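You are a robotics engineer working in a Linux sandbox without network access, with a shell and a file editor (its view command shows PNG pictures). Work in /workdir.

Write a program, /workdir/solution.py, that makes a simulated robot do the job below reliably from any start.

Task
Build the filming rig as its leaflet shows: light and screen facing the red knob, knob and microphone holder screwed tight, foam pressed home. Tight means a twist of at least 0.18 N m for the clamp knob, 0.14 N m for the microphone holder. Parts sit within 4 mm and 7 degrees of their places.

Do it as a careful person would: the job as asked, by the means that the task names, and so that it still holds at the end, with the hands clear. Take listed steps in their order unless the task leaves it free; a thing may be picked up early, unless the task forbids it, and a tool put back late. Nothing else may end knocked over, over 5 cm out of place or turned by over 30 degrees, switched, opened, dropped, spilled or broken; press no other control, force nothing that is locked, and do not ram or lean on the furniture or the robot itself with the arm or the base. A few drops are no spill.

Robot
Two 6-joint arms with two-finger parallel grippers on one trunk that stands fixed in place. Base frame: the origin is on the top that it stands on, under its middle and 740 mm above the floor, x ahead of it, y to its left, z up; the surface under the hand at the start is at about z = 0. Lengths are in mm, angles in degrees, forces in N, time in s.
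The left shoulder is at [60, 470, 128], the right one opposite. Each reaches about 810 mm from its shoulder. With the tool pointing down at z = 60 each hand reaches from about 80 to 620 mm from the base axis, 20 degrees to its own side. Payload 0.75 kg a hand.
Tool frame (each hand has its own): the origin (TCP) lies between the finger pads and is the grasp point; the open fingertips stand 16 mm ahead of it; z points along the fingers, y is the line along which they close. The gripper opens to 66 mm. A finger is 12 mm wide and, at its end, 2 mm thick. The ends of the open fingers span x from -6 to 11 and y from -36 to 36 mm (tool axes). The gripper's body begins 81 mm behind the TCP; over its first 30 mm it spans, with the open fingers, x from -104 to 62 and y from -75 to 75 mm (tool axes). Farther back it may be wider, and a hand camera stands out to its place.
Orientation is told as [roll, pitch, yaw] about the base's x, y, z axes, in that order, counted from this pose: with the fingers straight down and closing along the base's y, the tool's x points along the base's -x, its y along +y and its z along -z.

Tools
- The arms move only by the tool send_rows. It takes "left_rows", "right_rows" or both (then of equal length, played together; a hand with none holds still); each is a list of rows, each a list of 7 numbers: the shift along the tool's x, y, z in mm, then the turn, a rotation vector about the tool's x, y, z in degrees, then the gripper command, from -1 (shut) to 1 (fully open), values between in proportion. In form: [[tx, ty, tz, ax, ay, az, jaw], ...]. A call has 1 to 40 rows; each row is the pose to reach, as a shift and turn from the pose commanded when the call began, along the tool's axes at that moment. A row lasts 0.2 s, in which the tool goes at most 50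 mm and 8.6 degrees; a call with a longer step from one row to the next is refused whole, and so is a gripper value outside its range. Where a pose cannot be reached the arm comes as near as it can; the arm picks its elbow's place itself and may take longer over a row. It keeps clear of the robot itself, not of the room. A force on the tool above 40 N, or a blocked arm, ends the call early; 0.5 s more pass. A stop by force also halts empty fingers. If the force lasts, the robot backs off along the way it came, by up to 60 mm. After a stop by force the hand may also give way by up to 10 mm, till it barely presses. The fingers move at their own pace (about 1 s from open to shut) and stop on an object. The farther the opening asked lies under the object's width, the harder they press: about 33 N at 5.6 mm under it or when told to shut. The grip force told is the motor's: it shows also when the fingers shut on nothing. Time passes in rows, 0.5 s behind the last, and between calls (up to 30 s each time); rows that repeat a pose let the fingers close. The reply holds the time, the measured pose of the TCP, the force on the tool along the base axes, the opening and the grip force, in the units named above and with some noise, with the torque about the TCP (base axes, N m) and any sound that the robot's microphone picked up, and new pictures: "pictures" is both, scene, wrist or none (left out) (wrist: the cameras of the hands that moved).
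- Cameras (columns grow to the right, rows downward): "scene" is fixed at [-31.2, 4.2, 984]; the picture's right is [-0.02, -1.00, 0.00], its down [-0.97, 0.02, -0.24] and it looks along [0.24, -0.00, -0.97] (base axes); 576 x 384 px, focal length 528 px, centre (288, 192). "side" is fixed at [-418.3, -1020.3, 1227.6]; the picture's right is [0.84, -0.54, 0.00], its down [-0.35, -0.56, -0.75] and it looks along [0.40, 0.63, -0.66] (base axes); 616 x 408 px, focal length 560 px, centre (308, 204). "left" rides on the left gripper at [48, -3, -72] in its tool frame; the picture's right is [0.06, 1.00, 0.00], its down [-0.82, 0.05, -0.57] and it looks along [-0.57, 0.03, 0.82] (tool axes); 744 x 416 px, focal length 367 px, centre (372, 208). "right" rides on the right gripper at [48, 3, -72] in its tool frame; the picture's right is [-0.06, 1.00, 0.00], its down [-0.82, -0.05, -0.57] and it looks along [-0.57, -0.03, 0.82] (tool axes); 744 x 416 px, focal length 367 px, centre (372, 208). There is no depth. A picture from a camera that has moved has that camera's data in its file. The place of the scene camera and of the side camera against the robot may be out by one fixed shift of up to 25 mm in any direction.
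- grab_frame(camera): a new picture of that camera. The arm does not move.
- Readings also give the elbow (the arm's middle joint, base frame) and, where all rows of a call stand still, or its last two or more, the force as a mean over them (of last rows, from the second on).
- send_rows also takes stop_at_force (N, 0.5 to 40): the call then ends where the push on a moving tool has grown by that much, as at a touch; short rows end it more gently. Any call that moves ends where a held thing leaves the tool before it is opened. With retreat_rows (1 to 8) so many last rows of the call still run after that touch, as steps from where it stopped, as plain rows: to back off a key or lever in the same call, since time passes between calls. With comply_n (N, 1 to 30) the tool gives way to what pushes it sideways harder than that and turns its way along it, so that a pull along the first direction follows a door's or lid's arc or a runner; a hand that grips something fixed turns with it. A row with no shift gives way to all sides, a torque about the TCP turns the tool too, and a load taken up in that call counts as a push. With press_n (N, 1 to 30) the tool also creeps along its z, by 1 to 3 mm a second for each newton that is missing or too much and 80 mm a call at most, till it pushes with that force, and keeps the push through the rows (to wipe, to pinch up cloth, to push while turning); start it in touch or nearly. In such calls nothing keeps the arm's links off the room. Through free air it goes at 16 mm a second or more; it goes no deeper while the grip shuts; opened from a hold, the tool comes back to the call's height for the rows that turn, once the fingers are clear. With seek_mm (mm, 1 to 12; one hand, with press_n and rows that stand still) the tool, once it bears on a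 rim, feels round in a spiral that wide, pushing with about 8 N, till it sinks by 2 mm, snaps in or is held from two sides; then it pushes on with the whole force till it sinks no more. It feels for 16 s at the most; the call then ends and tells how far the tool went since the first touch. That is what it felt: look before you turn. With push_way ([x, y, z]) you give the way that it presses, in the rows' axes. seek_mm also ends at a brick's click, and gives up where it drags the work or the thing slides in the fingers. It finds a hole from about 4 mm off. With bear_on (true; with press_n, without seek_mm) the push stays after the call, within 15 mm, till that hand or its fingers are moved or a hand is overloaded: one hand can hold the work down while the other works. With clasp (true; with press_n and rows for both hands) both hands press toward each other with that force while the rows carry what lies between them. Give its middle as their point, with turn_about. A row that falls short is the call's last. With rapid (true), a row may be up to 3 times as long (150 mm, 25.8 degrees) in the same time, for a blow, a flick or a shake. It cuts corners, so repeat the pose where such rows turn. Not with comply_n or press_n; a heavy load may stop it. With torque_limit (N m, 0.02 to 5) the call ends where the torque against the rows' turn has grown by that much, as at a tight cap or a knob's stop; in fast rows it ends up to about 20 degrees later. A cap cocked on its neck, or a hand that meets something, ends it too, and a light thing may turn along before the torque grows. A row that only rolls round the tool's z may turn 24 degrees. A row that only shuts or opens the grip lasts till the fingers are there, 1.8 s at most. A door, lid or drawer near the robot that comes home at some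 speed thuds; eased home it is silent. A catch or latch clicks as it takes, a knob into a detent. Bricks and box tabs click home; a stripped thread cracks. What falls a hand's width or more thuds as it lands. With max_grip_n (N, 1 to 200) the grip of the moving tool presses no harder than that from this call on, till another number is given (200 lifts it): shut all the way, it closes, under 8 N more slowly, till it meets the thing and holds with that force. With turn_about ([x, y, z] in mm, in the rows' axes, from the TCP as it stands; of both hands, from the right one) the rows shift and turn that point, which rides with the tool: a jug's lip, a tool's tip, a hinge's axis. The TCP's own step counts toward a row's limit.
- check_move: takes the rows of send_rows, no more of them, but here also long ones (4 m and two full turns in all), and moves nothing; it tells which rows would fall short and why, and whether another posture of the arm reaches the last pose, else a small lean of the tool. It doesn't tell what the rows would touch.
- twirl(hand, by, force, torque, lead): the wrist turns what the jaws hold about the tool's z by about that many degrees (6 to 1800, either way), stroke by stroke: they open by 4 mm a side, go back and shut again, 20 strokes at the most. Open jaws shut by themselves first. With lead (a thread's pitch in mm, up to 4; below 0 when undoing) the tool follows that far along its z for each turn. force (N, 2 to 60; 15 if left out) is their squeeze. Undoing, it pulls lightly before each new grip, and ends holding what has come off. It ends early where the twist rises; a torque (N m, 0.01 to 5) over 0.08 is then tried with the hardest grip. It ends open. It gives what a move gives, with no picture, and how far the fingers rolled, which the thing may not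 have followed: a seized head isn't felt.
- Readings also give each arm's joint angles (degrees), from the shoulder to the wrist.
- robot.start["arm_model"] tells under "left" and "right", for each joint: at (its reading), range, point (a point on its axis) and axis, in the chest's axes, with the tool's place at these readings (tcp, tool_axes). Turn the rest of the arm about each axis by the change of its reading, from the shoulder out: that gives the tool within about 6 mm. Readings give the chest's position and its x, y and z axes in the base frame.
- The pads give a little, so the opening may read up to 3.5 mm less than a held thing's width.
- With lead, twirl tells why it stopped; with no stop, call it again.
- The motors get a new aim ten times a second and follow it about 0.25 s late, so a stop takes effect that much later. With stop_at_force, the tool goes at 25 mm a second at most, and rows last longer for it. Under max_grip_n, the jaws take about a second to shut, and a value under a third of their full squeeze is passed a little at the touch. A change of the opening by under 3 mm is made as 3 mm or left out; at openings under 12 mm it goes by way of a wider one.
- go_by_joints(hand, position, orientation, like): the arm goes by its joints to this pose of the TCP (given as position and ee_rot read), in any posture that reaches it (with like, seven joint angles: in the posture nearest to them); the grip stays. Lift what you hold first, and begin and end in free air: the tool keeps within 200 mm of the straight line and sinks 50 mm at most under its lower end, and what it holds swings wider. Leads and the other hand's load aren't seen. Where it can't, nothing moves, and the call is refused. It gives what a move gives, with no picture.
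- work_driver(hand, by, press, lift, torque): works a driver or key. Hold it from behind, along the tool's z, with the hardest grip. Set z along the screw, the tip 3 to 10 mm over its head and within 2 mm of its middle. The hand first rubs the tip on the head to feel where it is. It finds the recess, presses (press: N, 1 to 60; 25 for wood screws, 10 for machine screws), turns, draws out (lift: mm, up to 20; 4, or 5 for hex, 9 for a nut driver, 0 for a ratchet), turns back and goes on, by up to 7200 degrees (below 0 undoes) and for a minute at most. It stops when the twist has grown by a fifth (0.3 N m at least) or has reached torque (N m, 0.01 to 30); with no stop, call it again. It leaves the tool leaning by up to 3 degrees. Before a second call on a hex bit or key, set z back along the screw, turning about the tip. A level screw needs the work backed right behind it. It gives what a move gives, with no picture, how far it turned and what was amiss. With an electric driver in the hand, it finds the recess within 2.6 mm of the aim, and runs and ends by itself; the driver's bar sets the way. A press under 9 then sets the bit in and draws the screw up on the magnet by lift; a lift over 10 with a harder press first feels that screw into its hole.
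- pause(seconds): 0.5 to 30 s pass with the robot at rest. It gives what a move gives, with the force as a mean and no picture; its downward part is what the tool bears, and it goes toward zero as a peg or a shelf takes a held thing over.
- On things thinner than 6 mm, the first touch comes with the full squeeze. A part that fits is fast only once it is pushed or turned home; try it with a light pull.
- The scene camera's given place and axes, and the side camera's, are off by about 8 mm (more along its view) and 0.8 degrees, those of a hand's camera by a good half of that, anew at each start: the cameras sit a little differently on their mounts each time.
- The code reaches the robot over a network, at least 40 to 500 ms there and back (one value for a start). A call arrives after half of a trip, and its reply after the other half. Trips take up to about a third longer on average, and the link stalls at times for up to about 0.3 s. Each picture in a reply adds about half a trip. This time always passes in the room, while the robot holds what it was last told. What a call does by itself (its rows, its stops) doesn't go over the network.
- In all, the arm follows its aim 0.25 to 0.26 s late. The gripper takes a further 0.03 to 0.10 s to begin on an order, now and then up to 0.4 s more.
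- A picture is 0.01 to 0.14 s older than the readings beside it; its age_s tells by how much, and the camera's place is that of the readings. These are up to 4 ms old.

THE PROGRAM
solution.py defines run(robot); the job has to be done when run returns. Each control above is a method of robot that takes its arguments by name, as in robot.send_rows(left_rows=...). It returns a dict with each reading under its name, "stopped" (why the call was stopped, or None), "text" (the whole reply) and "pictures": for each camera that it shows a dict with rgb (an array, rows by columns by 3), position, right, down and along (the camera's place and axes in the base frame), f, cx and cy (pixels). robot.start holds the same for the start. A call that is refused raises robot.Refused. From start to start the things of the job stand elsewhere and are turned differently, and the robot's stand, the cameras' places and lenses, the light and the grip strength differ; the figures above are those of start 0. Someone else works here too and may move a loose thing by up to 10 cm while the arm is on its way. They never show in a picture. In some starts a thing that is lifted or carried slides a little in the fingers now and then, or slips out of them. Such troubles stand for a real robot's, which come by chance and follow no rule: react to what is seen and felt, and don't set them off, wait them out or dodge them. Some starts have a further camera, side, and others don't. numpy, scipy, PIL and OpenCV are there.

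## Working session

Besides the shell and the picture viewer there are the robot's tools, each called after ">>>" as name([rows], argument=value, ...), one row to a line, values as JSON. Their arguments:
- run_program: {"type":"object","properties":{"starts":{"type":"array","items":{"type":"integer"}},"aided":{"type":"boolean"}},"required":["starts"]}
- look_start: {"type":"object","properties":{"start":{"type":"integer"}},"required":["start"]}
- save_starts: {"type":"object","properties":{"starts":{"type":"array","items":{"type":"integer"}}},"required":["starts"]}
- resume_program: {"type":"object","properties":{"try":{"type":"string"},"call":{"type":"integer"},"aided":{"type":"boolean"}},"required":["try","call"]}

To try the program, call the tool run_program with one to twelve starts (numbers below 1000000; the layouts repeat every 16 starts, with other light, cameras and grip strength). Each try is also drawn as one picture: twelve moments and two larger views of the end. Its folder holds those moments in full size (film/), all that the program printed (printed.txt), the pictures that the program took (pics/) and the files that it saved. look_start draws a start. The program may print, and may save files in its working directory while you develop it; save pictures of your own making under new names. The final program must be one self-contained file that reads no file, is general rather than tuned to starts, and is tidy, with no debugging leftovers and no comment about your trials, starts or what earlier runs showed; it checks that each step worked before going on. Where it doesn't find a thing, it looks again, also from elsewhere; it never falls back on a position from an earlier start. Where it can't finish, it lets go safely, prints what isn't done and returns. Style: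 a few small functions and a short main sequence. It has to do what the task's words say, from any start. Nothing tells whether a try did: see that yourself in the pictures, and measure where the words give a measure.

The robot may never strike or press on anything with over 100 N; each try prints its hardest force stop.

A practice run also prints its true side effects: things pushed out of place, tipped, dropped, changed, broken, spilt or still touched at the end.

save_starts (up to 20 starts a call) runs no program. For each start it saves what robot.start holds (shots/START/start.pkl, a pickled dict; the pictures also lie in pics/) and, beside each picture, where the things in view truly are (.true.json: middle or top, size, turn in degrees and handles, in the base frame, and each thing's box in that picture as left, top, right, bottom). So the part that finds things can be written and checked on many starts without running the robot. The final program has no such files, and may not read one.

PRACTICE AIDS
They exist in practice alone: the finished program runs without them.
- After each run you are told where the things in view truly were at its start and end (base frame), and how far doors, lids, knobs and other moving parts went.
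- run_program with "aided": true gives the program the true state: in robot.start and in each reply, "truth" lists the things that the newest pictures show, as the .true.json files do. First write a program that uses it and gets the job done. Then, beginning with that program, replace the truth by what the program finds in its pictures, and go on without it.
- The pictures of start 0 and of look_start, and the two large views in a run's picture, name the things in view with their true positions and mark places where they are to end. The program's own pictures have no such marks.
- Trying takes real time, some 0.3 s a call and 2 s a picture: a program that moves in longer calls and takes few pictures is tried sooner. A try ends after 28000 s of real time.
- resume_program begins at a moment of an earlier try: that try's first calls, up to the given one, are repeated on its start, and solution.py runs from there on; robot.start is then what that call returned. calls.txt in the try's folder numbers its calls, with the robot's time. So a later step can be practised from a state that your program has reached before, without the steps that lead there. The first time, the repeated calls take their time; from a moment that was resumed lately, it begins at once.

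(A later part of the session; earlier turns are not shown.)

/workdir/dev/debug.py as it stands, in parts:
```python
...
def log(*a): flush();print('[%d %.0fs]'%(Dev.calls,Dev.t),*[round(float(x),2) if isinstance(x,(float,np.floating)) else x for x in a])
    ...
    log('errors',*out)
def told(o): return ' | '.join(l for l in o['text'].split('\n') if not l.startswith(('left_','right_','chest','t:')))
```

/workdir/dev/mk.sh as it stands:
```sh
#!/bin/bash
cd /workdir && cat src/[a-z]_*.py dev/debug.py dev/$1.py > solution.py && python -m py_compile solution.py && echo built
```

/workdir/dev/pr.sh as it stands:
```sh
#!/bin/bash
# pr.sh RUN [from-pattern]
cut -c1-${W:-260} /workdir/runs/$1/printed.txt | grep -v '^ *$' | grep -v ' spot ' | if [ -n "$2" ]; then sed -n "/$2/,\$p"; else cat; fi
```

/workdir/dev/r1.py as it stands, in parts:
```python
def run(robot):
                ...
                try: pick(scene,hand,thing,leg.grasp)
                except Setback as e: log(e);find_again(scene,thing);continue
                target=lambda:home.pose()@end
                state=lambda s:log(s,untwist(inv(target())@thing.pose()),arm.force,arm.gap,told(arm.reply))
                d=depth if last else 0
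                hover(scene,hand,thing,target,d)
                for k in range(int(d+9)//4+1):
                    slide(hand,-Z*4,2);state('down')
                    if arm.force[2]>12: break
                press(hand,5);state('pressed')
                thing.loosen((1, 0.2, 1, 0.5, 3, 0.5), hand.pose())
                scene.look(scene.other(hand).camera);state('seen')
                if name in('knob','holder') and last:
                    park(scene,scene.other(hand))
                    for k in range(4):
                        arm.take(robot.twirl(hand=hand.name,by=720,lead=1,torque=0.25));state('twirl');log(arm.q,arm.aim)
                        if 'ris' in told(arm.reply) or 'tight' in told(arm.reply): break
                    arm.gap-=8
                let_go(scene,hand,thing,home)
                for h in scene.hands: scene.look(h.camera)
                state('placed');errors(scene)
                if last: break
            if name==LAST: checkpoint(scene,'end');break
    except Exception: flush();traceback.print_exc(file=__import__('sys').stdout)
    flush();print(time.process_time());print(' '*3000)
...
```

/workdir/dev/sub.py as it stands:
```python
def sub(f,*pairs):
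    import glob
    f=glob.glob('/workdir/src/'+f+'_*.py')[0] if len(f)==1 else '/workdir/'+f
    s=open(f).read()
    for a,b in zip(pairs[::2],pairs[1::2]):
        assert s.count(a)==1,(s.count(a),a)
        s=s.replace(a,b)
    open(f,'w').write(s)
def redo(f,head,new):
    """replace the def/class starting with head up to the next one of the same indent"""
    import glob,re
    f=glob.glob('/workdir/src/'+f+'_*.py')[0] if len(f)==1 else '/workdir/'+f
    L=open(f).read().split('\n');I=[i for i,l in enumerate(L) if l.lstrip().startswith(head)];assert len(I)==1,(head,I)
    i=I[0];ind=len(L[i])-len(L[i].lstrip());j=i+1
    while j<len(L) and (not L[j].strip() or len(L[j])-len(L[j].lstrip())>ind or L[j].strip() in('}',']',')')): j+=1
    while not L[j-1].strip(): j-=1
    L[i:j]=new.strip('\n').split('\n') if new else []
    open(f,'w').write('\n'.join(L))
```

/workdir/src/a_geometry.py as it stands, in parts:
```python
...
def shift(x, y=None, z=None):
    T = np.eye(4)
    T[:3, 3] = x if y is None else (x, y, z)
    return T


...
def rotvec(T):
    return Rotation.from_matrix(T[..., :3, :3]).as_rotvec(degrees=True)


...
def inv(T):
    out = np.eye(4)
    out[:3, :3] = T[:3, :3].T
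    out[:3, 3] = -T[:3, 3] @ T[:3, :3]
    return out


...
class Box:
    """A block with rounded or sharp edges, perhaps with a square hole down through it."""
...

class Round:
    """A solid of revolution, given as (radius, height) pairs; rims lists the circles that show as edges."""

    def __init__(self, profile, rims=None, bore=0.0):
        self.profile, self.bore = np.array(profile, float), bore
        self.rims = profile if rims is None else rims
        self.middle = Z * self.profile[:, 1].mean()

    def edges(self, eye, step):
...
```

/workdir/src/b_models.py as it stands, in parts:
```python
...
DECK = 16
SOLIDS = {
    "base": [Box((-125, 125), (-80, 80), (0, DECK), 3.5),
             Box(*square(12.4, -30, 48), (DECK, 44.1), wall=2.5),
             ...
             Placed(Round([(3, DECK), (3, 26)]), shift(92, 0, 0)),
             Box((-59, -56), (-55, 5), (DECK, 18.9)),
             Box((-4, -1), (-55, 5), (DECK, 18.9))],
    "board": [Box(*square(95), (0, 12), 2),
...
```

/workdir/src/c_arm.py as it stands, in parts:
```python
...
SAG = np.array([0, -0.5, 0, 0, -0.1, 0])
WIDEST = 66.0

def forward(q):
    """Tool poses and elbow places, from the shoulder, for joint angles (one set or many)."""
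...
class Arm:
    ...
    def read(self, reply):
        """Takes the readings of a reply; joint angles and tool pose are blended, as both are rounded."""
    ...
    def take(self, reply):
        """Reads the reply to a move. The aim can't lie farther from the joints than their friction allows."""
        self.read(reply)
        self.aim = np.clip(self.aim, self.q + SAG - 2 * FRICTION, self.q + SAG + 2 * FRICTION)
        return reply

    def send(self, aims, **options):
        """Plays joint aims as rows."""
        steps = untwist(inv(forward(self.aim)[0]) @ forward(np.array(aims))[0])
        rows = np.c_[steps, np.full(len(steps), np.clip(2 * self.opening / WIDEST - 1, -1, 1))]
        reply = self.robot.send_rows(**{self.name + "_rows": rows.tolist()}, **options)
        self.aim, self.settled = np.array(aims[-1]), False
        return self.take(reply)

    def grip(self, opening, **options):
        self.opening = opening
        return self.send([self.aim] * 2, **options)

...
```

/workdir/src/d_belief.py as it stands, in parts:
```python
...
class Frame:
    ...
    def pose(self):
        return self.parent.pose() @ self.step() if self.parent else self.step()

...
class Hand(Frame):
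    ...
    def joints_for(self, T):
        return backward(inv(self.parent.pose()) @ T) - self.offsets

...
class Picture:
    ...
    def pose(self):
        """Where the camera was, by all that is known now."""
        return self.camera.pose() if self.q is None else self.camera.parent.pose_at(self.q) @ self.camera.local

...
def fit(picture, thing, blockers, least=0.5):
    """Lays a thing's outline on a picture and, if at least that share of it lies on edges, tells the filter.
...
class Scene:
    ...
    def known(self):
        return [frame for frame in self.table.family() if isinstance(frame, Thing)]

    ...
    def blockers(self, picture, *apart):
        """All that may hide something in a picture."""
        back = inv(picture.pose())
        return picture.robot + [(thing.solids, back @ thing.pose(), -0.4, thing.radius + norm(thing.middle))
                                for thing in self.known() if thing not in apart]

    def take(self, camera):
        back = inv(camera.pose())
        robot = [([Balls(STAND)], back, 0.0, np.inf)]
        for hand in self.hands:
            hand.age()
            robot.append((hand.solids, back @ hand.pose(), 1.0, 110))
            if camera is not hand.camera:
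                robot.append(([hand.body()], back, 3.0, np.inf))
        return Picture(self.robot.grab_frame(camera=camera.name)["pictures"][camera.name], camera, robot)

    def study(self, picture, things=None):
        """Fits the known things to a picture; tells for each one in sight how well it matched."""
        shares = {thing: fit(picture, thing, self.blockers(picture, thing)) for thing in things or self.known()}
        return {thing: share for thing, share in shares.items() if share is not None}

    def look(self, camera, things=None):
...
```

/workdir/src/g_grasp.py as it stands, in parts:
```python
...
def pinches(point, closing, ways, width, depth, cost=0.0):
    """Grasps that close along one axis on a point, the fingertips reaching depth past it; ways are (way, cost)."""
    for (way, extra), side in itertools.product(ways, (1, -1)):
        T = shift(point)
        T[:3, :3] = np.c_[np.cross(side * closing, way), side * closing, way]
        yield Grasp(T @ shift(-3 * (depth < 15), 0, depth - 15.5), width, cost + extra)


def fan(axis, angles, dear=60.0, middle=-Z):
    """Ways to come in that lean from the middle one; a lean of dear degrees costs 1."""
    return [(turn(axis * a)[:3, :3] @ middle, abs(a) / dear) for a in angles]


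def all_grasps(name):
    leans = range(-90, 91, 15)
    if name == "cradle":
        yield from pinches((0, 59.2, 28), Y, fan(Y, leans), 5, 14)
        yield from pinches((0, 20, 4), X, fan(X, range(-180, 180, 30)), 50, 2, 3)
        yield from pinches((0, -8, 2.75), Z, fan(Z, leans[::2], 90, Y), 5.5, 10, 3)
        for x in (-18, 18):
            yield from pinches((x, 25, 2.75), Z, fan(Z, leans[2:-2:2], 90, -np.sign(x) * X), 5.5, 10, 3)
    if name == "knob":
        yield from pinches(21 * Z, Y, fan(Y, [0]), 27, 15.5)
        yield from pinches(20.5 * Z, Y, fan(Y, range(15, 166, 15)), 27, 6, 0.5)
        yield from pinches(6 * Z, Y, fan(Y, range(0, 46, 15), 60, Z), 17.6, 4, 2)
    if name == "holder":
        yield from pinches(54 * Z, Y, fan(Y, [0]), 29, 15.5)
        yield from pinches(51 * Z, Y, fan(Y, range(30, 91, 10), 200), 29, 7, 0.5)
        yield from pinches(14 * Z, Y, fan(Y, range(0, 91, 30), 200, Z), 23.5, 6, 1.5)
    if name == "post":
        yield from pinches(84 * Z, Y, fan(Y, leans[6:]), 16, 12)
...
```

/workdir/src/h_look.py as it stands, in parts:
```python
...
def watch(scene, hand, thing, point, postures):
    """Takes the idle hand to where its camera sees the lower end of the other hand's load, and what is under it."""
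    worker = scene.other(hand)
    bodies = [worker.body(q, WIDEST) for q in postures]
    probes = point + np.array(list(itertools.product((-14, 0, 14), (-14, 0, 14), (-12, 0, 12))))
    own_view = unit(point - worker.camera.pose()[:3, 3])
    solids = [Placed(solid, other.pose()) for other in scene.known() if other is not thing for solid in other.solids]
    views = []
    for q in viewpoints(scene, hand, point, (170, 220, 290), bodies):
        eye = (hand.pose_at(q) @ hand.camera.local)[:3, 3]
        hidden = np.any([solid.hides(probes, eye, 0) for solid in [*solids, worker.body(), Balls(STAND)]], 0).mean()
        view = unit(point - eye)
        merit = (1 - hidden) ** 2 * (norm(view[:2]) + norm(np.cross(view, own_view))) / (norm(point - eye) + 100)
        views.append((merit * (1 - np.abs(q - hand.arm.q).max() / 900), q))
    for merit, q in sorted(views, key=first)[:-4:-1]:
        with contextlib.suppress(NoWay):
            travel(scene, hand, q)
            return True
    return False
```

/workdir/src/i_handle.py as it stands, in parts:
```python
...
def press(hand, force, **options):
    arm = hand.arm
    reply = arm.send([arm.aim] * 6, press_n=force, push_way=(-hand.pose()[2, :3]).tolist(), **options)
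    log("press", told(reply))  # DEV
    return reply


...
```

View /workdir/view/a.png

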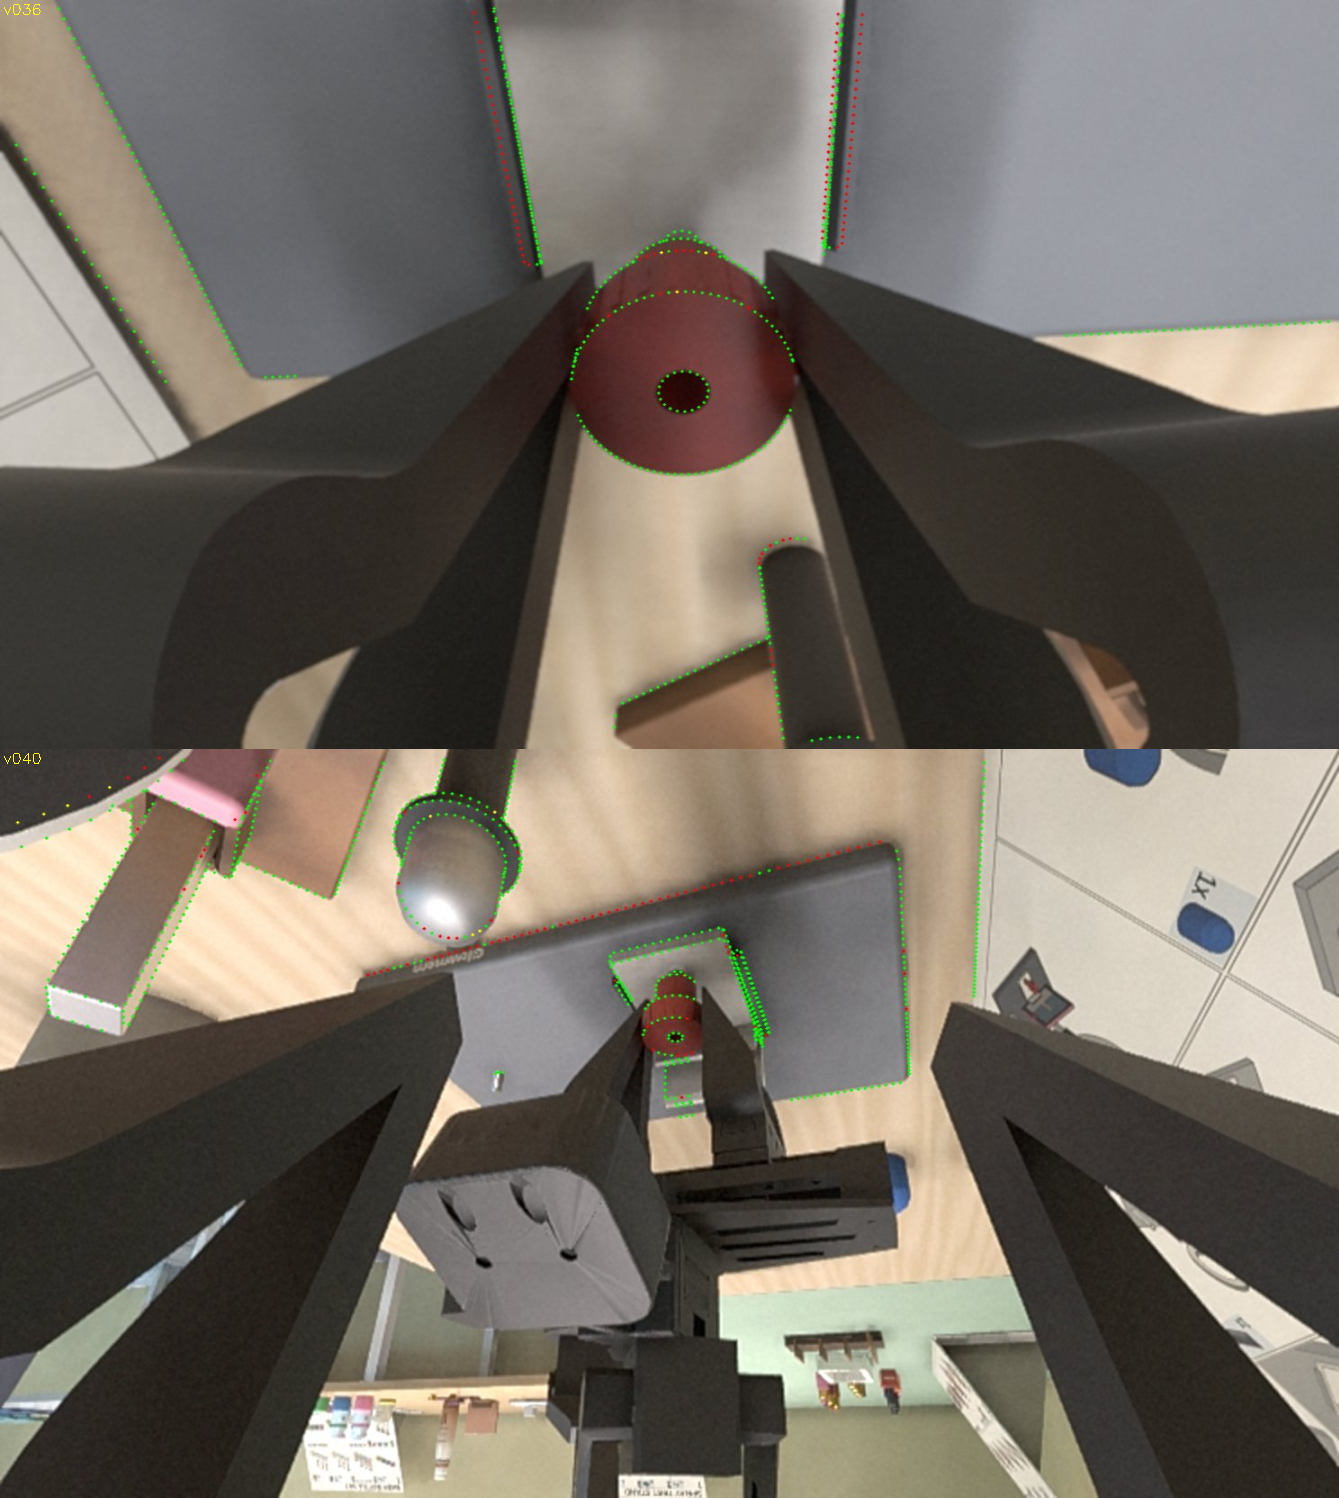

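```bash
cd /workdir && python - <<'E'
import sys;sys.path.insert(0,'dev')
from sub import *
sub('b','(0, DECK), 3.5','(0.7, DECK), 3.5','Box((-59, -56)','Faint((-59, -56)','Box((-4, -1)','Faint((-4, -1)')
sub('a','''class Round:''','''class Faint(Box):
    """A block whose own edges don't show."""

    def edges(self, eye, step):
        return ()


class Round:''')
sub('d','''        shares = {thing: fit(picture, thing, self.blockers(picture, thing)) for thing in things or self.known()}
''','''        shares = {thing: fit(picture, thing, self.blockers(picture, thing))
                  for thing in things or self.known() if thing.name != "leaflet"}
''')
sub('dev/debug.py',"'chest','t:')","'chest','t:','right joints','left joints')")
sub('dev/r1.py','''                    for k in range(4):
                        arm.take(robot.twirl(hand=hand.name,by=720,lead=1,torque=0.25));state('twirl');log(arm.q,arm.aim)
                        if 'ris' in told(arm.reply) or 'tight' in told(arm.reply): break
                    arm.gap-=8
''','''                    R=np.eye(6)[5];total=0;done=False
                    for stroke in range(12):
                        while arm.aim[5]<130:
                            down=hand.joints_for(shift(-Z/360)@hand.pose())-arm.q
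                            st=1 if abs(arm.torque[2])>0.14 else 6
                            arm.send([arm.aim+(R+down)*st*k for k in (1,2,3,4,5,5)],torque_limit=0.25);total+=5*st
                            log(total,arm.q[5]-arm.aim[5],arm.torque,arm.force,(inv(target())@hand.pose())[:3,3],told(arm.reply))
                            if abs(arm.torque[2])>0.7 or 'crack' in told(arm.reply): done=True;break
                        if done: break
                        arm.grip(leg.grasp.width+8)
                        arm.send([arm.aim-R*20*k for k in range(1,15)])
                        log('back',(inv(target())@hand.pose())[:3,3],arm.force)
                        arm.grip(0)
''')
E
dev/mk.sh r1
```

```text
built
```

>>> resume_program(try="014_start0", call=78, aided=true)

```text
start 0: the program ran to its end; ended at 654 s after 264 calls; force stops 0; side effects: none; picture: runs/015_start0/film.png
truly, at the start (base frame, mm): filming rig base middle [272.0, -69.0, 22.0], turned 179.0 degrees; square post middle [181.0, 113.0, 60.0], turned -56.0 degrees; ring light middle [261.0, 227.0, 104.0], turned -56.0 degrees; phone cradle middle [43.0, -121.0, 17.0], turned -34.0 degrees; phone middle [208.0, 191.0, 47.0], turned -56.0 degrees; microphone middle [277.0, 94.0, 45.0], turned -21.0 degrees; clamp knob middle [281.0, -249.0, 13.0], turned 106.0 degrees; microphone holder middle [147.0, -244.0, 14.0], turned -112.0 degrees; foam cover middle [369.0, -291.0, 21.0], turned -9.0 degrees; leaflet middle [525.0, -94.0, 133.0], turned -89.0 degrees; parts board middle [208.0, 191.0, 20.0], turned -56.0 degrees
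truly, at the end (base frame, mm): filming rig base middle [247.0, -99.0, 22.0], turned 175.0 degrees; square post middle [181.0, 113.0, 60.0], turned -56.0 degrees; ring light middle [261.0, 227.0, 104.0], turned -56.0 degrees; phone cradle middle [279.0, -74.0, 33.0], turned 174.0 degrees; phone middle [208.0, 191.0, 47.0], turned -56.0 degrees; microphone middle [277.0, 94.0, 45.0], turned -21.0 degrees; clamp knob middle [281.0, -50.0, 35.0], turned 124.0 degrees; microphone holder middle [147.0, -244.0, 14.0], turned -112.0 degrees; foam cover middle [369.0, -291.0, 21.0], turned -9.0 degrees; leaflet middle [525.0, -94.0, 133.0], turned -89.0 degrees; parts board middle [208.0, 191.0, 20.0], turned -56.0 degrees; label feeder middle [160.0, 808.0, 38.0], turned -90.0 degrees
```

```bash
cd /workdir && W=250 dev/pr.sh 015_start0 'hover' | awk 'NR<14 || NR%3==0 || /back|STOP|sound/' | head -80
```

```text
[102 228s] hover [ 0.42  0.01 18.84 -0.06 -0.08  0.05]
[103 230s] down [ 0.32  0.72 15.52  0.04  0.08  0.2 ] [1.2 1.6 2.5] 24.5 
[104 232s] down [ 0.72  0.36 10.93 -0.    0.04  0.22] [1.7 4.1 2.1] 24.5 
[105 233s] down [0.46 0.54 7.3  0.01 0.06 0.23] [1.6 2.1 2.8] 24.5 
[106 234s] down [0.29 0.39 5.86 0.01 0.05 0.28] [0.4 0.  6.5] 24.3 
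[107 236s] down [ 0.36  0.27  5.44 -0.03 -0.03  0.27] [-0.2  1.8 14.2] 24.1 
[108 238s] press 
[108 238s] pressed [ 0.41  0.33  5.32 -0.04 -0.05  0.28] [-0.1 -0.9  8.9] 24.1 
  pic 40 left knob 0.78/43 base 0.95/124 crad 0.95/126 boar 0.98/81 post 0.92/88 ring 0.77/18 phon 1.00/16 micr 0.85/131
[109 238s] seen [ 0.37  0.37  5.82 -0.06 -0.05  0.28] [-0.1 -0.9  8.9] 24.1 
[111 244s] 30 -0.21 [-0.27, 0.07, 0.02] [ 1.9  1.2 10.5] [ 0.79  0.23 25.72] 
[112 246s] 60 -0.21 [0.2, -0.01, 0.03] [-1.1 -2.5  6.6] [ 0.74 -0.03 24.15] 
[113 247s] 90 -0.04 [0.21, -0.01, 0.01] [ 0.6 -2.6  4.2] [ 0.48 -0.14 23.96] 
[115 251s] 150 -0.3 [0.01, -0.06, 0.08] [-1.1 -3.5  7.9] [-0.02  0.16 23.36] 
[118 258s] back [-0.32  2.07 17.42] [-5.3 -7.1  0.4]
[120 261s] 210 -0.39 [-0.3, 0.26, 0.03] [-1.8 -2.5  0.1] [ 0.87  2.28 16.95] 
[123 266s] 300 -0.23 [-0.06, 0.0, 0.04] [5.4 9.  4.2] [ 1.79  0.07 16.52] 
[124 268s] STOP send_rows stopped in row 6 (right hand): the torque grew by the amount asked; the commanded pose is now the measured one
[125 270s] STOP send_rows stopped in row 3 (right hand): the torque grew by the amount asked; the commanded pose is now the measured one
[126 271s] STOP send_rows stopped in row 3 (right hand): the torque grew by the amount asked; the commanded pose is now the measured one
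[126 271s] 390 -0.4 [-0.18, 0.01, -0.14] [ 1.1  2.2 -3.1] [ 1.01 -0.78 16.3 ] stopped in row 3 (right hand): the torque grew by the amount asked; the commanded pose is now the measured one
[127 272s] STOP send_rows stopped in row 3 (right hand): the torque grew by the amount asked; the commanded pose is now the measured one
[128 273s] STOP send_rows stopped in row 3 (right hand): the torque grew by the amount asked; the commanded pose is now the measured one
[129 274s] STOP send_rows stopped in row 3 (right hand): the torque grew by the amount asked; the commanded pose is now the measured one
[129 274s] 480 -0.4 [-0.17, 0.0, -0.18] [ 0.9  2.6 -4.6] [ 0.76 -1.03 16.21] stopped in row 3 (right hand): the torque grew by the amount asked; the commanded pose is now the measured one
[130 276s] STOP send_rows stopped in row 4 (right hand): the torque grew by the amount asked; the commanded pose is now the measured one
[131 277s] STOP send_rows stopped in row 3 (right hand): the torque grew by the amount asked; the commanded pose is now the measured one
[132 278s] STOP send_rows stopped in row 3 (right hand): the torque grew by the amount asked; the commanded pose is now the measured one
[132 278s] 545 -0.4 [-0.43, 0.01, -0.1] [ 0.9  3.7 -1.1] [ 0.58 -1.02 16.1 ] stopped in row 3 (right hand): the torque grew by the amount asked; the commanded pose is now the measured one
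[133 279s] STOP send_rows stopped in row 3 (right hand): the torque grew by the amount asked; the commanded pose is now the measured one
[134 281s] STOP send_rows stopped in row 5 (right hand): the torque grew by the amount asked; the commanded pose is now the measured one
[135 282s] STOP send_rows stopped in row 3 (right hand): the torque grew by the amount asked; the commanded pose is now the measured one
[135 282s] 610 -0.4 [-0.27, -0.03, -0.09] [ 1.3  2.  -2. ] [ 0.33 -1.04 16.19] stopped in row 3 (right hand): the torque grew by the amount asked; the commanded pose is now the measured one
[136 283s] STOP send_rows stopped in row 3 (right hand): the torque grew by the amount asked; the commanded pose is now the measured one
[137 284s] STOP send_rows stopped in row 5 (right hand): the torque grew by the amount asked; the commanded pose is now the measured one
[138 287s] STOP send_rows stopped in row 4 (right hand): the torque grew by the amount asked; the commanded pose is now the measured one
[138 287s] 675 -0.4 [0.76, -0.55, -0.15] [-1.5 -0.6 -4.4] [-0.12 -1.02 16.36] stopped in row 4 (right hand): the torque grew by the amount asked; the commanded pose is now the measured one
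[139 288s] STOP send_rows stopped in row 4 (right hand): the torque grew by the amount asked; the commanded pose is now the measured one
[140 289s] STOP send_rows stopped in row 3 (right hand): the torque grew by the amount asked; the commanded pose is now the measured one
[142 295s] 745 -0.4 [1.1, -0.61, 0.27] [-2.1 -4.6 -1.4] [-0.44 -0.37 16.25] 
[145 302s] 760 -0.4 [0.77, -0.76, 0.47] [-0.5  0.   1.3] [-0.32 -0.02 16.06] 
[148 308s] back [-0.19 -1.04 16.97] [-0.2  1.1  1.6]
[150 311s] 795 -0.4 [-0.02, 0.01, 0.06] [ 1.2  4.  -0.6] [ 0.96  0.87 17.06] 
[153 317s] 885 -0.37 [0.07, -0.04, 0.08] [0.3 3.5 5.3] [ 1.42  0.38 16.57] 
[156 322s] 975 -0.27 [0.31, -0.09, 0.06] [-0.3 -1.1 -0.6] [ 0.96 -0.   16.36] 
[157 324s] STOP send_rows stopped in row 3 (right hand): the torque grew by the amount asked; the commanded pose is now the measured one
[158 325s] STOP send_rows stopped in row 3 (right hand): the torque grew by the amount asked; the commanded pose is now the measured one
[159 326s] STOP send_rows stopped in row 4 (right hand): the torque grew by the amount asked; the commanded pose is now the measured one
[159 326s] 1065 -0.4 [0.03, -0.17, -0.08] [ 0.6  0.1 -0.1] [ 0.74  0.2  16.54] stopped in row 4 (right hand): the torque grew by the amount asked; the commanded pose is now the measured one
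[160 328s] STOP send_rows stopped in row 4 (right hand): the torque grew by the amount asked; the commanded pose is now the measured one
[161 329s] STOP send_rows stopped in row 4 (right hand): the torque grew by the amount asked; the commanded pose is now the measured one
[162 330s] STOP send_rows stopped in row 4 (right hand): the torque grew by the amount asked; the commanded pose is now the measured one
[162 330s] 1155 -0.4 [0.08, -0.31, -0.12] [-0.3 -0.9  1.2] [ 0.76  0.45 16.71] stopped in row 4 (right hand): the torque grew by the amount asked; the commanded pose is now the measured one
[163 332s] STOP send_rows stopped in row 3 (right hand): the torque grew by the amount asked; the commanded pose is now the measured one
[165 336s] back [ 0.58  0.48 16.92] [0.1 0.5 0.7]
[169 343s] 1275 -0.4 [0.1, -0.08, 0.11] [ 0.1 -0.9  2.4] [ 1.03  0.53 16.62] 
[172 348s] 1365 -0.03 [0.19, 0.09, 0.03] [1.3 0.3 0.1] [ 1.02  0.24 16.54] 
[175 354s] 1430 -0.3 [0.55, -0.15, 0.29] [-1.3 -2.7  4.5] [ 0.64  0.08 16.41] 
[178 360s] 1445 -0.27 [0.33, -0.01, 0.35] [-1.5 -3.5  1.4] [ 0.73  0.25 16.5 ] 
[181 365s] 1460 -0.2 [0.33, 0.02, 0.38] [-2.8 -3.3  0.5] [ 0.84  0.34 16.6 ] 
[184 371s] back [ 0.88 -0.04 17.05] [1.8 2.7 1.4]
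[186 374s] 1495 -0.4 [0.3, -0.05, 0.02] [ 0.4 -0.1  0.8] [ 0.97  0.16 16.86] 
[189 379s] 1535 -0.4 [0.57, -0.34, 0.17] [-3.6 -6.1  1.9] [ 0.84  0.35 16.77] 
[192 385s] 1600 0.21 [0.29, -0.11, 0.06] [-3.8 -5.3 -0.1] [ 0.94  0.4  16.77] 
[195 390s] 1690 0.3 [0.25, -0.02, 0.04] [-0.5  0.   0.9] [ 0.89  0.17 16.22] 
[196 392s] STOP send_rows stopped in row 6 (right hand): the torque grew by the amount asked; the commanded pose is now the measured one
[197 393s] STOP send_rows stopped in row 3 (right hand): the torque grew by the amount asked; the commanded pose is now the measured one
[198 395s] STOP send_rows stopped in row 4 (right hand): the torque grew by the amount asked; the commanded pose is now the measured one
[198 395s] 1780 -0.4 [0.0, -0.2, -0.05] [0.  0.8 0.8] [ 1.07  0.61 16.54] stopped in row 4 (right hand): the torque grew by the amount asked; the commanded pose is now the measured one
[199 396s] STOP send_rows stopped in row 4 (right hand): the torque grew by the amount asked; the commanded pose is now the measured one
[201 401s] back [ 1.25  0.8  17.03] [-0.9 -1.3 -0.2]
[205 407s] 1900 -0.4 [0.15, -0.16, 0.14] [-1.3 -1.5  4.1] [ 1.42  0.5  16.78] 
[208 413s] 1990 0.02 [0.31, -0.09, 0.06] [ 0.  -0.6 -0.3] [ 1.3  -0.58 16.63] 
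[211 420s] 2055 -0.4 [-0.14, 0.02, 0.19] [1.2 2.1 1.1] [ 0.98  0.17 16.57] 
[214 425s] 2070 -0.4 [0.39, -0.13, 0.24] [-3.3 -5.4  1.8] [ 1.14  0.49 16.72] 
[217 431s] 2085 -0.4 [0.3, -0.04, 0.3] [-3.1 -5.4 -0.5] [ 1.21  0.5  16.72] 
[219 436s] back [ 1.54  0.65 17.2 ] [-1.  -1.7  0.1]
[222 441s] 2145 -0.4 [0.53, -0.24, 0.19] [-1.7 -0.9  5.3] [ 1.11  0.23 16.68] 
[225 446s] 2160 -0.3 [0.43, -0.29, 0.21] [-3.2 -4.1  1.6] [ 1.26  0.49 16.81] 
[228 451s] 2175 -0.3 [0.15, -0.16, 0.19] [-2.3 -3.1 -0.1] [ 1.41  0.56 16.87] 
```

```bash
cd /workdir && W=200 dev/pr.sh 015_start0 '111 244s' | head -22;  grep -i -c sound runs/015_start0/printed.txt; grep -i -E "crack|click|thud" runs/015_start0/printed.txt | head -3; ls runs/015_start0; 
```

```text
[111 244s] 30 -0.21 [-0.27, 0.07, 0.02] [ 1.9  1.2 10.5] [ 0.79  0.23 25.72] 
[112 246s] 60 -0.21 [0.2, -0.01, 0.03] [-1.1 -2.5  6.6] [ 0.74 -0.03 24.15] 
[113 247s] 90 -0.04 [0.21, -0.01, 0.01] [ 0.6 -2.6  4.2] [ 0.48 -0.14 23.96] 
[114 249s] 120 -0.11 [0.13, -0.05, 0.01] [ 1.  -1.9  9.3] [ 0.21 -0.04 23.57] 
[115 251s] 150 -0.3 [0.01, -0.06, 0.08] [-1.1 -3.5  7.9] [-0.02  0.16 23.36] 
[116 253s] 180 -0.32 [-0.15, 0.05, 0.1] [-0.2  0.2  7.7] [-0.    0.47 23.25] 
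[118 258s] back [-0.32  2.07 17.42] [-5.3 -7.1  0.4]
[120 261s] 210 -0.39 [-0.3, 0.26, 0.03] [-1.8 -2.5  0.1] [ 0.87  2.28 16.95] 
[121 263s] 240 -0.0 [-0.26, 0.32, 0.03] [ 2.5  3.1 -0.1] [ 1.76  1.93 16.81] 
[122 265s] 270 -0.3 [0.25, -0.17, 0.0] [-1.7 -3.1  0.9] [ 2.06  0.7  16.6 ] 
[123 266s] 300 -0.23 [-0.06, 0.0, 0.04] [5.4 9.  4.2] [ 1.79  0.07 16.52] 
[124 268s] STOP send_rows stopped in row 6 (right hand): the torque grew by the amount asked; the commanded pose is now the measured one
[124 268s] 330 -0.4 [-0.23, 0.03, -0.12] [ 1.4  3.1 -3.7] [ 1.35 -0.62 16.3 ] stopped in row 6 (right hand): the torque grew by the amount asked; the commanded pose is now the measured one
[125 270s] STOP send_rows stopped in row 3 (right hand): the torque grew by the amount asked; the commanded pose is now the measured one
[125 270s] 360 -0.4 [-0.24, 0.04, -0.1] [ 1.4  2.7 -3.6] [ 1.2  -0.66 16.32] stopped in row 3 (right hand): the torque grew by the amount asked; the commanded pose is now the measured one
[126 271s] STOP send_rows stopped in row 3 (right hand): the torque grew by the amount asked; the commanded pose is now the measured one
[126 271s] 390 -0.4 [-0.18, 0.01, -0.14] [ 1.1  2.2 -3.1] [ 1.01 -0.78 16.3 ] stopped in row 3 (right hand): the torque grew by the amount asked; the commanded pose is now the measured one
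[127 272s] STOP send_rows stopped in row 3 (right hand): the torque grew by the amount asked; the commanded pose is now the measured one
[127 272s] 420 -0.4 [-0.16, 0.03, -0.12] [ 0.6  2.3 -4.1] [ 0.94 -0.88 16.39] stopped in row 3 (right hand): the torque grew by the amount asked; the commanded pose is now the measured one
[128 273s] STOP send_rows stopped in row 3 (right hand): the torque grew by the amount asked; the commanded pose is now the measured one
[128 273s] 450 -0.4 [-0.17, -0.01, -0.12] [ 0.3  2.6 -3.9] [ 0.83 -0.9  16.37] stopped in row 3 (right hand): the torque grew by the amount asked; the commanded pose is now the measured one
[129 274s] STOP send_rows stopped in row 3 (right hand): the torque grew by the amount asked; the commanded pose is now the measured one
0
calls.txt
ck_342.pkl
ck_79.pkl
dbg
film
film.png
pics
printed.txt
solution.py
v031.jpg
v032.jpg
v033.jpg
v034.jpg
v035.jpg
v036.jpg
v037.jpg
v038.jpg
v039.jpg
v040.jpg
v041.jpg
v042.jpg
```

View /workdir/runs/015_start0/film.png

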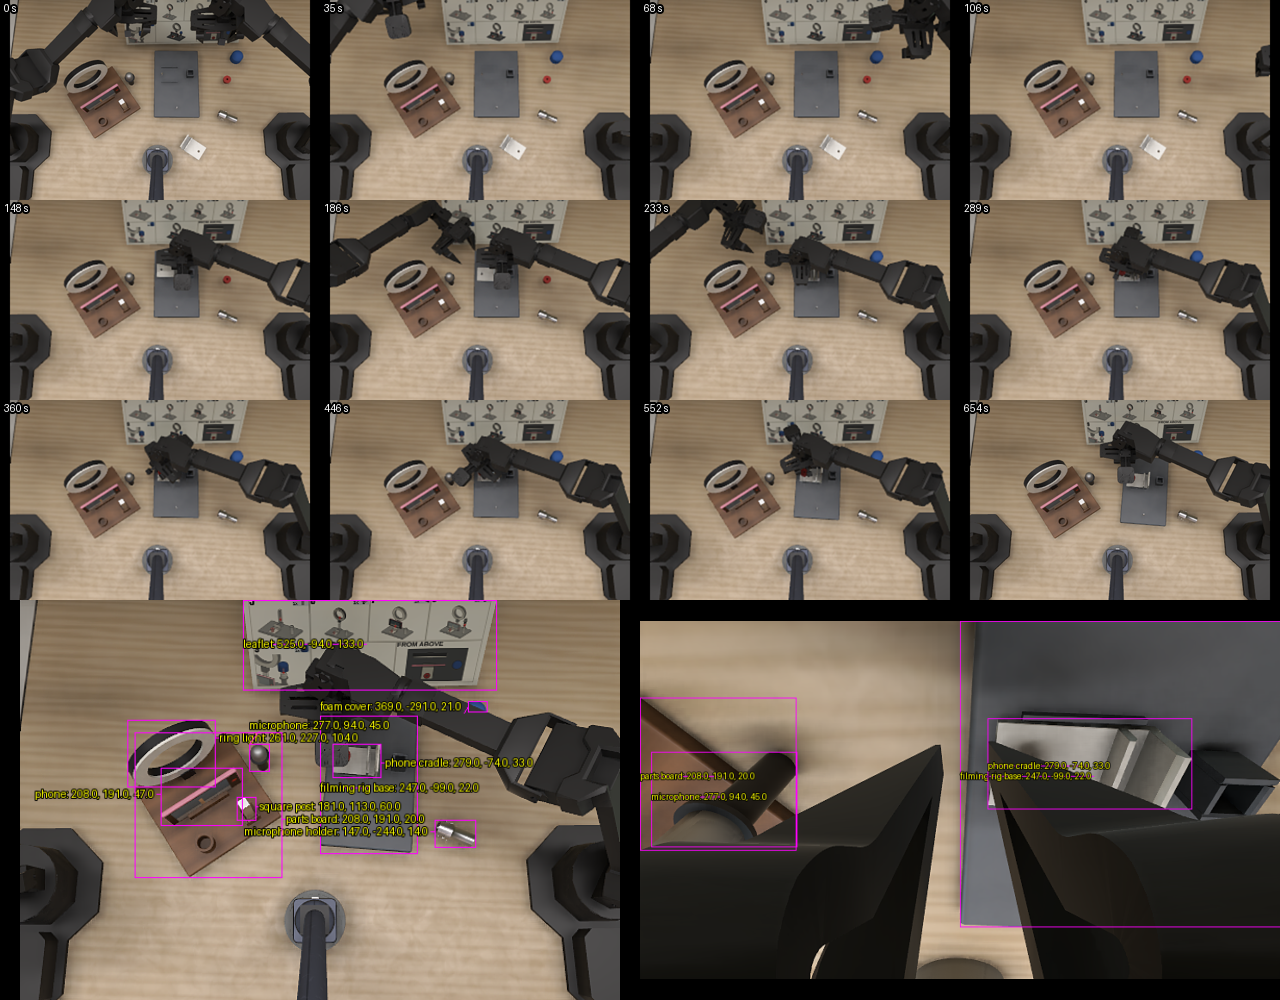

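```bash
cd /workdir && grep -h "array" runs/006_start5/printed.txt | cut -c1-400; grep -h -E "^(x|z|b) " runs/006_start5/printed.txt | sed 's/.*held/held/' | head -30;  W=200 dev/pr.sh 015_start0 '228 451s' | grep -v STOP | cut -c1-100 | awk 'NR%2==0' | head -60
```

```text
[array([-0.45, -0.11]), array([-1.38, -0.16]), array([-1.79, -0.33]), array([-0.01, -0.06]), array([-0.29, -0.01]), array([0.01, 0.  ])]
held [ 0.19  0.59  0.48 -0.   -0.14  0.33] tau [-0.78 -1.43 -1.39 -0.27 -0.18  0.02] 9.3
held [ 0.1   0.69  0.41  0.29 -0.25 -0.04] tau [-0.42 -1.84 -1.76 -0.17 -0.3  -0.02] 11.7
held [ 0.06  0.5   0.62  0.2  -0.37  0.18] tau [-0.21 -1.44 -1.26 -0.08 -0.09 -0.06] 14.1
held [ 0.02  0.36  0.56  0.4  -0.14 -0.29] tau [-0.08 -0.67 -0.05  0.    0.17 -0.02] 16.5
held [ 0.14  0.55  0.45  0.19 -0.21 -0.08] tau [-0.04 -1.07 -0.5   0.05  0.18  0.01] 18.9
held [ 0.16  0.69  0.37  0.06  0.06 -0.  ] tau [-0.33 -1.14 -1.14 -0.16 -0.16 -0.04] 21.3
held [ 0.22  0.36  0.49  0.18 -0.24  0.03] tau [-0.32 -0.27  0.71 -0.13  0.52 -0.04] 23.8
held [0.19 0.63 0.02 0.07 0.19 0.06] tau [-0.02 -1.62 -1.92  0.03 -0.51  0.01] 26.2
held [0.19 0.7  0.31 0.09 0.02 0.06] tau [-0.72 -1.75 -1.44 -0.22 -0.07  0.03]
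held [0.17 0.78 0.17 0.08 0.08 0.05] tau [-0.59 -1.51 -1.41 -0.22 -0.18 -0.04]
held [ 0.15  0.63  0.35  0.09  0.04 -0.02] tau [-0.22 -1.55 -1.45 -0.07 -0.17  0.01]
held [ 0.18  0.62  0.27  0.09 -0.02 -0.04] tau [-0.45 -1.66 -1.8  -0.11 -0.38  0.  ]
held [-0.28 -1.79 -0.25  0.48  0.03 -0.23] tau [ 0.11  2.    1.26 -0.05 -0.17  0.02]
held [ 0.15  0.61  0.45  0.2  -0.14 -0.03] tau [-0.08 -1.39 -1.32  0.02 -0.16 -0.01]
held [ 0.38  0.74  0.39 -0.66 -0.05  0.33] tau [-0.28 -1.16 -1.36 -0.13  0.02  0.01] 41.5
held [ 0.24  0.72  0.43 -0.35 -0.25  0.22] tau [-0.36 -0.73 -0.75 -0.14  0.19  0.02] 43.9
held [ 0.32  0.94  0.14 -0.57  0.21  0.22] tau [ 0.25 -1.11 -1.13  0.25  0.17  0.04] 46.3
held [ 0.21  0.86  0.21 -0.3   0.14  0.02] tau [-0.15 -1.22 -1.35 -0.03  0.06  0.06] 48.7
held [ 0.51  0.97  0.22 -0.74 -0.04  0.79] tau [-0.37 -1.17 -1.25 -0.17  0.11  0.  ] 51.1
held [ 0.14  0.79  0.2  -0.32  0.08  0.38] tau [-0.29 -0.83 -1.08 -0.15  0.04  0.03] 53.5
held [ 0.31  0.86  0.35 -0.35 -0.11  0.28] tau [-0.22 -0.95 -1.05 -0.05  0.15  0.02] 55.9
held [ 0.29  0.68  0.26 -0.37  0.12  0.19] tau [-0.14 -1.11 -1.06  0.05  0.21  0.06] 58.3
held [ 0.19  0.83  0.25 -0.37 -0.03  0.29] tau [ 0.07 -0.97 -1.22  0.1  -0.02  0.03]
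held [ 0.19  0.87  0.29 -0.37 -0.04  0.29] tau [-0.14 -0.84 -1.25 -0.03 -0.1   0.05]
held [ 0.15  0.85  0.24 -0.35  0.    0.28] tau [-0.23 -1.07 -1.19 -0.02  0.09  0.06]
held [ 0.17  0.81  0.38 -0.34 -0.07  0.28] tau [-0.16 -1.1  -1.33 -0.01 -0.03  0.03]
held [-0.03 -0.91 -0.6  -0.25  0.45  0.47] tau [ 0.1   1.85  1.67 -0.08 -0.2  -0.04]
held [ 0.41  0.91  0.2  -0.65 -0.03  0.18] tau [-0.28 -1.37 -1.54 -0.03  0.04  0.07]
[229 453s] 2180 -0.22 [0.07, -0.16, 0.18] [-2.3 -3.   0. ] [ 1.43  0.56 16.88] 
[231 456s] 2215 0.28 [-0.06, -0.19, 0.1] [ 0.3 -1.2 -0.1] [ 1.49  0.3  16.89] 
[233 460s] 2275 0.27 [0.32, -0.13, 0.02] [-1.1 -3.1 -0.4] [ 1.02 -0.48 16.7 ] 
[235 464s] 2335 -0.4 [-0.35, -0.06, -0.04] [ 0.7  1.4 -0.5] [ 0.55 -0.69 16.4 ] stopped in row 4 (ri
[237 466s] 2395 -0.4 [-0.17, -0.09, -0.02] [0.6 1.  0.4] [ 0.67 -0.31 16.57] stopped in row 4 (right
[239 468s] 2455 -0.4 [0.05, 0.02, -0.07] [2.3 3.2 2.9] [ 0.78 -0.04 16.66] stopped in row 4 (right h
[241 471s] 2515 -0.4 [-0.02, -0.23, -0.06] [-2.1 -1.5  1.3] [ 1.14  0.39 16.48] stopped in row 4 (ri
[245 479s] 2545 -0.4 [-0.01, 0.13, 0.03] [1.7 2.1 0. ] [ 1.18  0.51 17.18] 
[247 483s] 2605 -0.3 [0.26, -0.13, 0.01] [-1.  -0.4  1.9] [ 1.39  0.47 16.95] 
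[249 486s] 2665 -0.09 [-0.03, 0.08, 0.05] [ 0.6 -0.3 -0.3] [ 1.45  0.04 16.69] 
[251 490s] 2725 -0.19 [-0.05, 0.09, 0.05] [2.  4.6 1.9] [ 1.14 -0.39 16.41] 
[253 493s] 2760 -0.4 [0.45, -0.51, -0.11] [-0.3 -1.6  0.4] [ 0.82 -0.47 16.3 ] stopped in row 4 (rig
[255 495s] 2795 -0.4 [0.45, -0.5, -0.09] [-0.5  0.8 -0.1] [ 0.81 -0.48 16.29] stopped in row 5 (righ
[257 498s] 2855 -0.4 [-0.26, 0.13, -0.06] [ 1.8  4.3 -0.2] [ 0.95  0.04 16.46] stopped in row 4 (rig
[259 500s] 2915 -0.4 [0.06, 0.09, -0.12] [ 0.1  0.4 -0.1] [ 1.05  0.06 16.73] stopped in row 4 (righ
[261 502s] 2975 -0.4 [-0.02, -0.16, -0.02] [-1.5 -1.2  0.7] [ 1.11  0.14 16.88] stopped in row 3 (ri
[264 508s] back [ 1.15  0.13 17.35] [1.  1.9 0.3]
[267 513s] 3065 -0.4 [0.51, -0.25, 0.06] [0.6 0.9 3.3] [ 0.93 -0.09 16.89] 
[269 519s] 3100 -0.4 [-0.18, 0.15, 0.32] [1.3 3.1 0.1] [ 2.06  0.56 17.09] 
[271 522s] 3110 -0.4 [-0.09, 0.22, 0.44] [ 2.9  4.4 -0.3] [ 2.18  0.33 17.09] 
[273 526s] 3120 -0.4 [-0.2, 0.0, 0.64] [1.  2.4 0. ] [ 2.5   0.05 17.09] 
[275 530s] 3130 -0.2 [-0.14, -0.05, 0.54] [3.  5.1 0.3] [ 2.74 -0.76 16.95] 
[277 533s] 3140 0.4 [0.16, -0.02, 0.36] [ 3.6  3.5 -0.1] [ 2.46 -2.17 16.94] 
[279 537s] 3150 0.4 [-0.21, 0.1, 0.32] [ 6.8 10.2 -0.6] [ 1.85 -3.75 17.05] 
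[281 541s] 3160 -0.4 [0.04, -0.22, 0.7] [3.3 2.6 0.3] [ 0.45 -4.75 16.8 ] 
[283 545s] 3170 -0.02 [-0.13, -0.03, 0.6] [ 6.7  4.2 -0.6] [ 0.34 -7.32 16.71] 
[285 549s] 3180 0.31 [-0.01, 0.06, 0.42] [8.7 4.5 0. ] [-1.41 -9.34 16.49] 
[287 554s] 3190 0.4 [0.37, -0.12, 0.26] [ 5.6 -4.6 -0.3] [ -2.71 -11.6   16.5 ] 
[289 559s] 3200 0.4 [0.23, 0.02, 0.2] [10.3  0.9  2. ] [ -5.02 -14.28  16.43] 
[291 563s] 3210 0.4 [0.04, 0.02, 0.12] [ 9.4 -0.6  4.9] [ -6.87 -15.08  16.04] 
[293 566s] 3245 -0.4 [0.22, -0.1, 0.16] [ 0.4 -1.9  3. ] [ -8.57 -16.43  16.38] 
[295 569s] 3280 -0.4 [-0.12, 0.21, 0.1] [ 4.1 -2.   2.6] [-13.83 -22.75  16.15] 
[297 573s] 3340 -0.38 [0.14, 0.02, 0.01] [ 1.7 -1.3  0.1] [-10.11 -18.73  16.47] 
[301 581s] 3370 -0.38 [-0.16, 0.12, 0.01] [4.3 5.4 2.6] [ -8.65 -17.16  16.08] 
[303 584s] 3430 -0.4 [0.1, 0.01, 0.02] [-1.6 -2.  -1.1] [ -9.07 -16.67  16.27] 
[305 588s] 3490 -0.28 [-0.01, 0.03, 0.02] [-0.7 -0.5 -0.3] [ -9.19 -16.68  16.69] 
[307 591s] 3550 -0.18 [-0.1, 0.11, 0.03] [1.2 1.3 1.5] [ -8.35 -16.96  16.51] 
[309 595s] 3610 -0.3 [0.0, 0.04, 0.02] [1.4 1.9 1. ] [ -8.48 -17.9   16.57] 
[313 603s] 3640 -0.4 [-0.01, 0.02, 0.01] [0.6 1.4 1.4] [ -7.98 -16.76  16.95] 
[315 607s] 3700 -0.2 [-0.01, 0.02, 0.02] [-1.4 -1.6  0.4] [ -8.76 -16.18  16.48] 
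[317 610s] 3760 -0.3 [-0.23, 0.03, 0.05] [2.8 3.9 0.3] [ -8.79 -16.68  15.77] 
[319 614s] 3820 -0.27 [0.01, 0.03, -0.01] [-1.2 -0.7  0.9] [ -8.64 -16.77  15.78] 
[321 617s] 3880 -0.39 [-0.07, 0.09, 0.0] [-1.8 -4.6  0.8] [ -9.42 -16.38  15.86] 
[325 626s] 3910 -0.2 [-0.01, 0.06, 0.01] [-0.9 -1.1  0.2] [ -8.94 -16.67  15.58] 
[327 629s] 3970 -0.3 [-0.02, 0.01, 0.02] [-1.2 -1.1  0.4] [ -8.71 -16.88  15.79] 
[329 633s] 4030 -0.39 [0.04, -0.01, 0.01] [ 0.3  1.1 -0.1] [ -8.01 -16.76  15.66] 
[331 636s] 4090 -0.18 [-0.08, 0.07, 0.01] [-0.8 -1.1  1.5] [ -8.34 -16.86  15.59] 
[333 640s] 4150 -0.28 [0.02, 0.08, -0.02] [-0.3  0.1  0.4] [ -8.5  -16.78  15.58] 
[336 646s] back [ -6.79 -16.87  16.55] [0.4 1.4 0.9]
  pic 42 right base 0.08/255 crad 0.05/308 knob 0.07/106 boar 1.00/17 micr 0.77/73
[341 652s] errors base [21. 31.  0.] crad [20. 36.  0.] knob [34. 26. -4.] boar [-5.  1.  0.] post [
6.357666794
```

```bash
cd /workdir && python - <<'E'
import sys;sys.path.insert(0,'dev')
from sub import *
redo('c','def take(','')
sub('c','''        self.aim, self.settled = np.array(aims[-1]), False
        return self.take(reply)
''','''        self.read(reply)
        self.aim, self.settled = self.q if reply["stopped"] else np.array(aims[-1]), False
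        return reply
''','''                return False
        return True
''','''                return False
        self.aim = np.clip(self.aim, self.q + SAG - LEEWAY, self.q + SAG + LEEWAY)
        return True
''','WIDEST = 66.0','LEEWAY = np.array([1.0, 3, 2, 4, 4, 2])\nWIDEST = 66.0')
sub('g','pinches(21 * Z, Y, fan(Y, [0]), 27, 15.5)','pinches(24.5 * Z, Y, fan(Y, [0]), 27, 15.5)')
sub('dev/r1.py','''                    if arm.force[2]>12: break
                press(hand,5);state('pressed')
''','''                    if arm.force[2]>7: break
''','''                            log(total,arm.q[5]-arm.aim[5],''','''                            log(total,arm.aim-arm.q,tau(arm),''','''arm.torque,arm.force,(inv''','''arm.force,(inv''','''                        arm.grip(leg.grasp.width+8)
''','''                        arm.send([arm.q+SAG]*2);arm.grip(leg.grasp.width+8)
''','abs(arm.torque[2])>0.7','abs(arm.torque[2])>0.45','torque_limit=0.25','torque_limit=0.4')
E
cat >> dev/debug.py <<'E'
def jac(A):
    T=forward(A.q)[0];d=forward(A.q+0.01*np.eye(6))[0]
    return np.c_[(d[:,:3,3]-T[:3,3])/1000,np.radians(rotvec(d@inv(T)))]/np.radians(0.01)
def tau(A): return jac(A)@np.r_[A.force,A.torque]
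E
rm runs/015*/ck*; dev/mk.sh r1
```

```text
built
```

>>> resume_program(try="014_start0", call=78, aided=true)

```text
start 0: the program ran to its end; ended at 542 s after 195 calls; force stops 0; side effects: none; picture: runs/016_start0/film.png
truly, at the start (base frame, mm): filming rig base middle [272.0, -69.0, 22.0], turned 179.0 degrees; square post middle [181.0, 113.0, 60.0], turned -56.0 degrees; ring light middle [261.0, 227.0, 104.0], turned -56.0 degrees; phone cradle middle [43.0, -121.0, 17.0], turned -34.0 degrees; phone middle [208.0, 191.0, 47.0], turned -56.0 degrees; microphone middle [277.0, 94.0, 45.0], turned -21.0 degrees; clamp knob middle [281.0, -249.0, 13.0], turned 106.0 degrees; microphone holder middle [147.0, -244.0, 14.0], turned -112.0 degrees; foam cover middle [369.0, -291.0, 21.0], turned -9.0 degrees; leaflet middle [525.0, -94.0, 133.0], turned -89.0 degrees; parts board middle [208.0, 191.0, 20.0], turned -56.0 degrees
truly, at the end (base frame, mm): filming rig base middle [272.0, -68.0, 22.0], turned 179.0 degrees; square post middle [181.0, 113.0, 60.0], turned -56.0 degrees; ring light middle [261.0, 227.0, 104.0], turned -56.0 degrees; phone cradle middle [303.0, -39.0, 33.0], turned 179.0 degrees; phone middle [208.0, 191.0, 47.0], turned -56.0 degrees; microphone middle [277.0, 94.0, 45.0], turned -21.0 degrees; clamp knob middle [303.0, -16.0, 37.0], turned 131.0 degrees; microphone holder middle [147.0, -244.0, 14.0], turned -112.0 degrees; foam cover middle [369.0, -291.0, 21.0], turned -9.0 degrees; leaflet middle [525.0, -94.0, 133.0], turned -89.0 degrees; parts board middle [208.0, 191.0, 20.0], turned -56.0 degrees; label feeder middle [160.0, 808.0, 38.0], turned -90.0 degrees
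```

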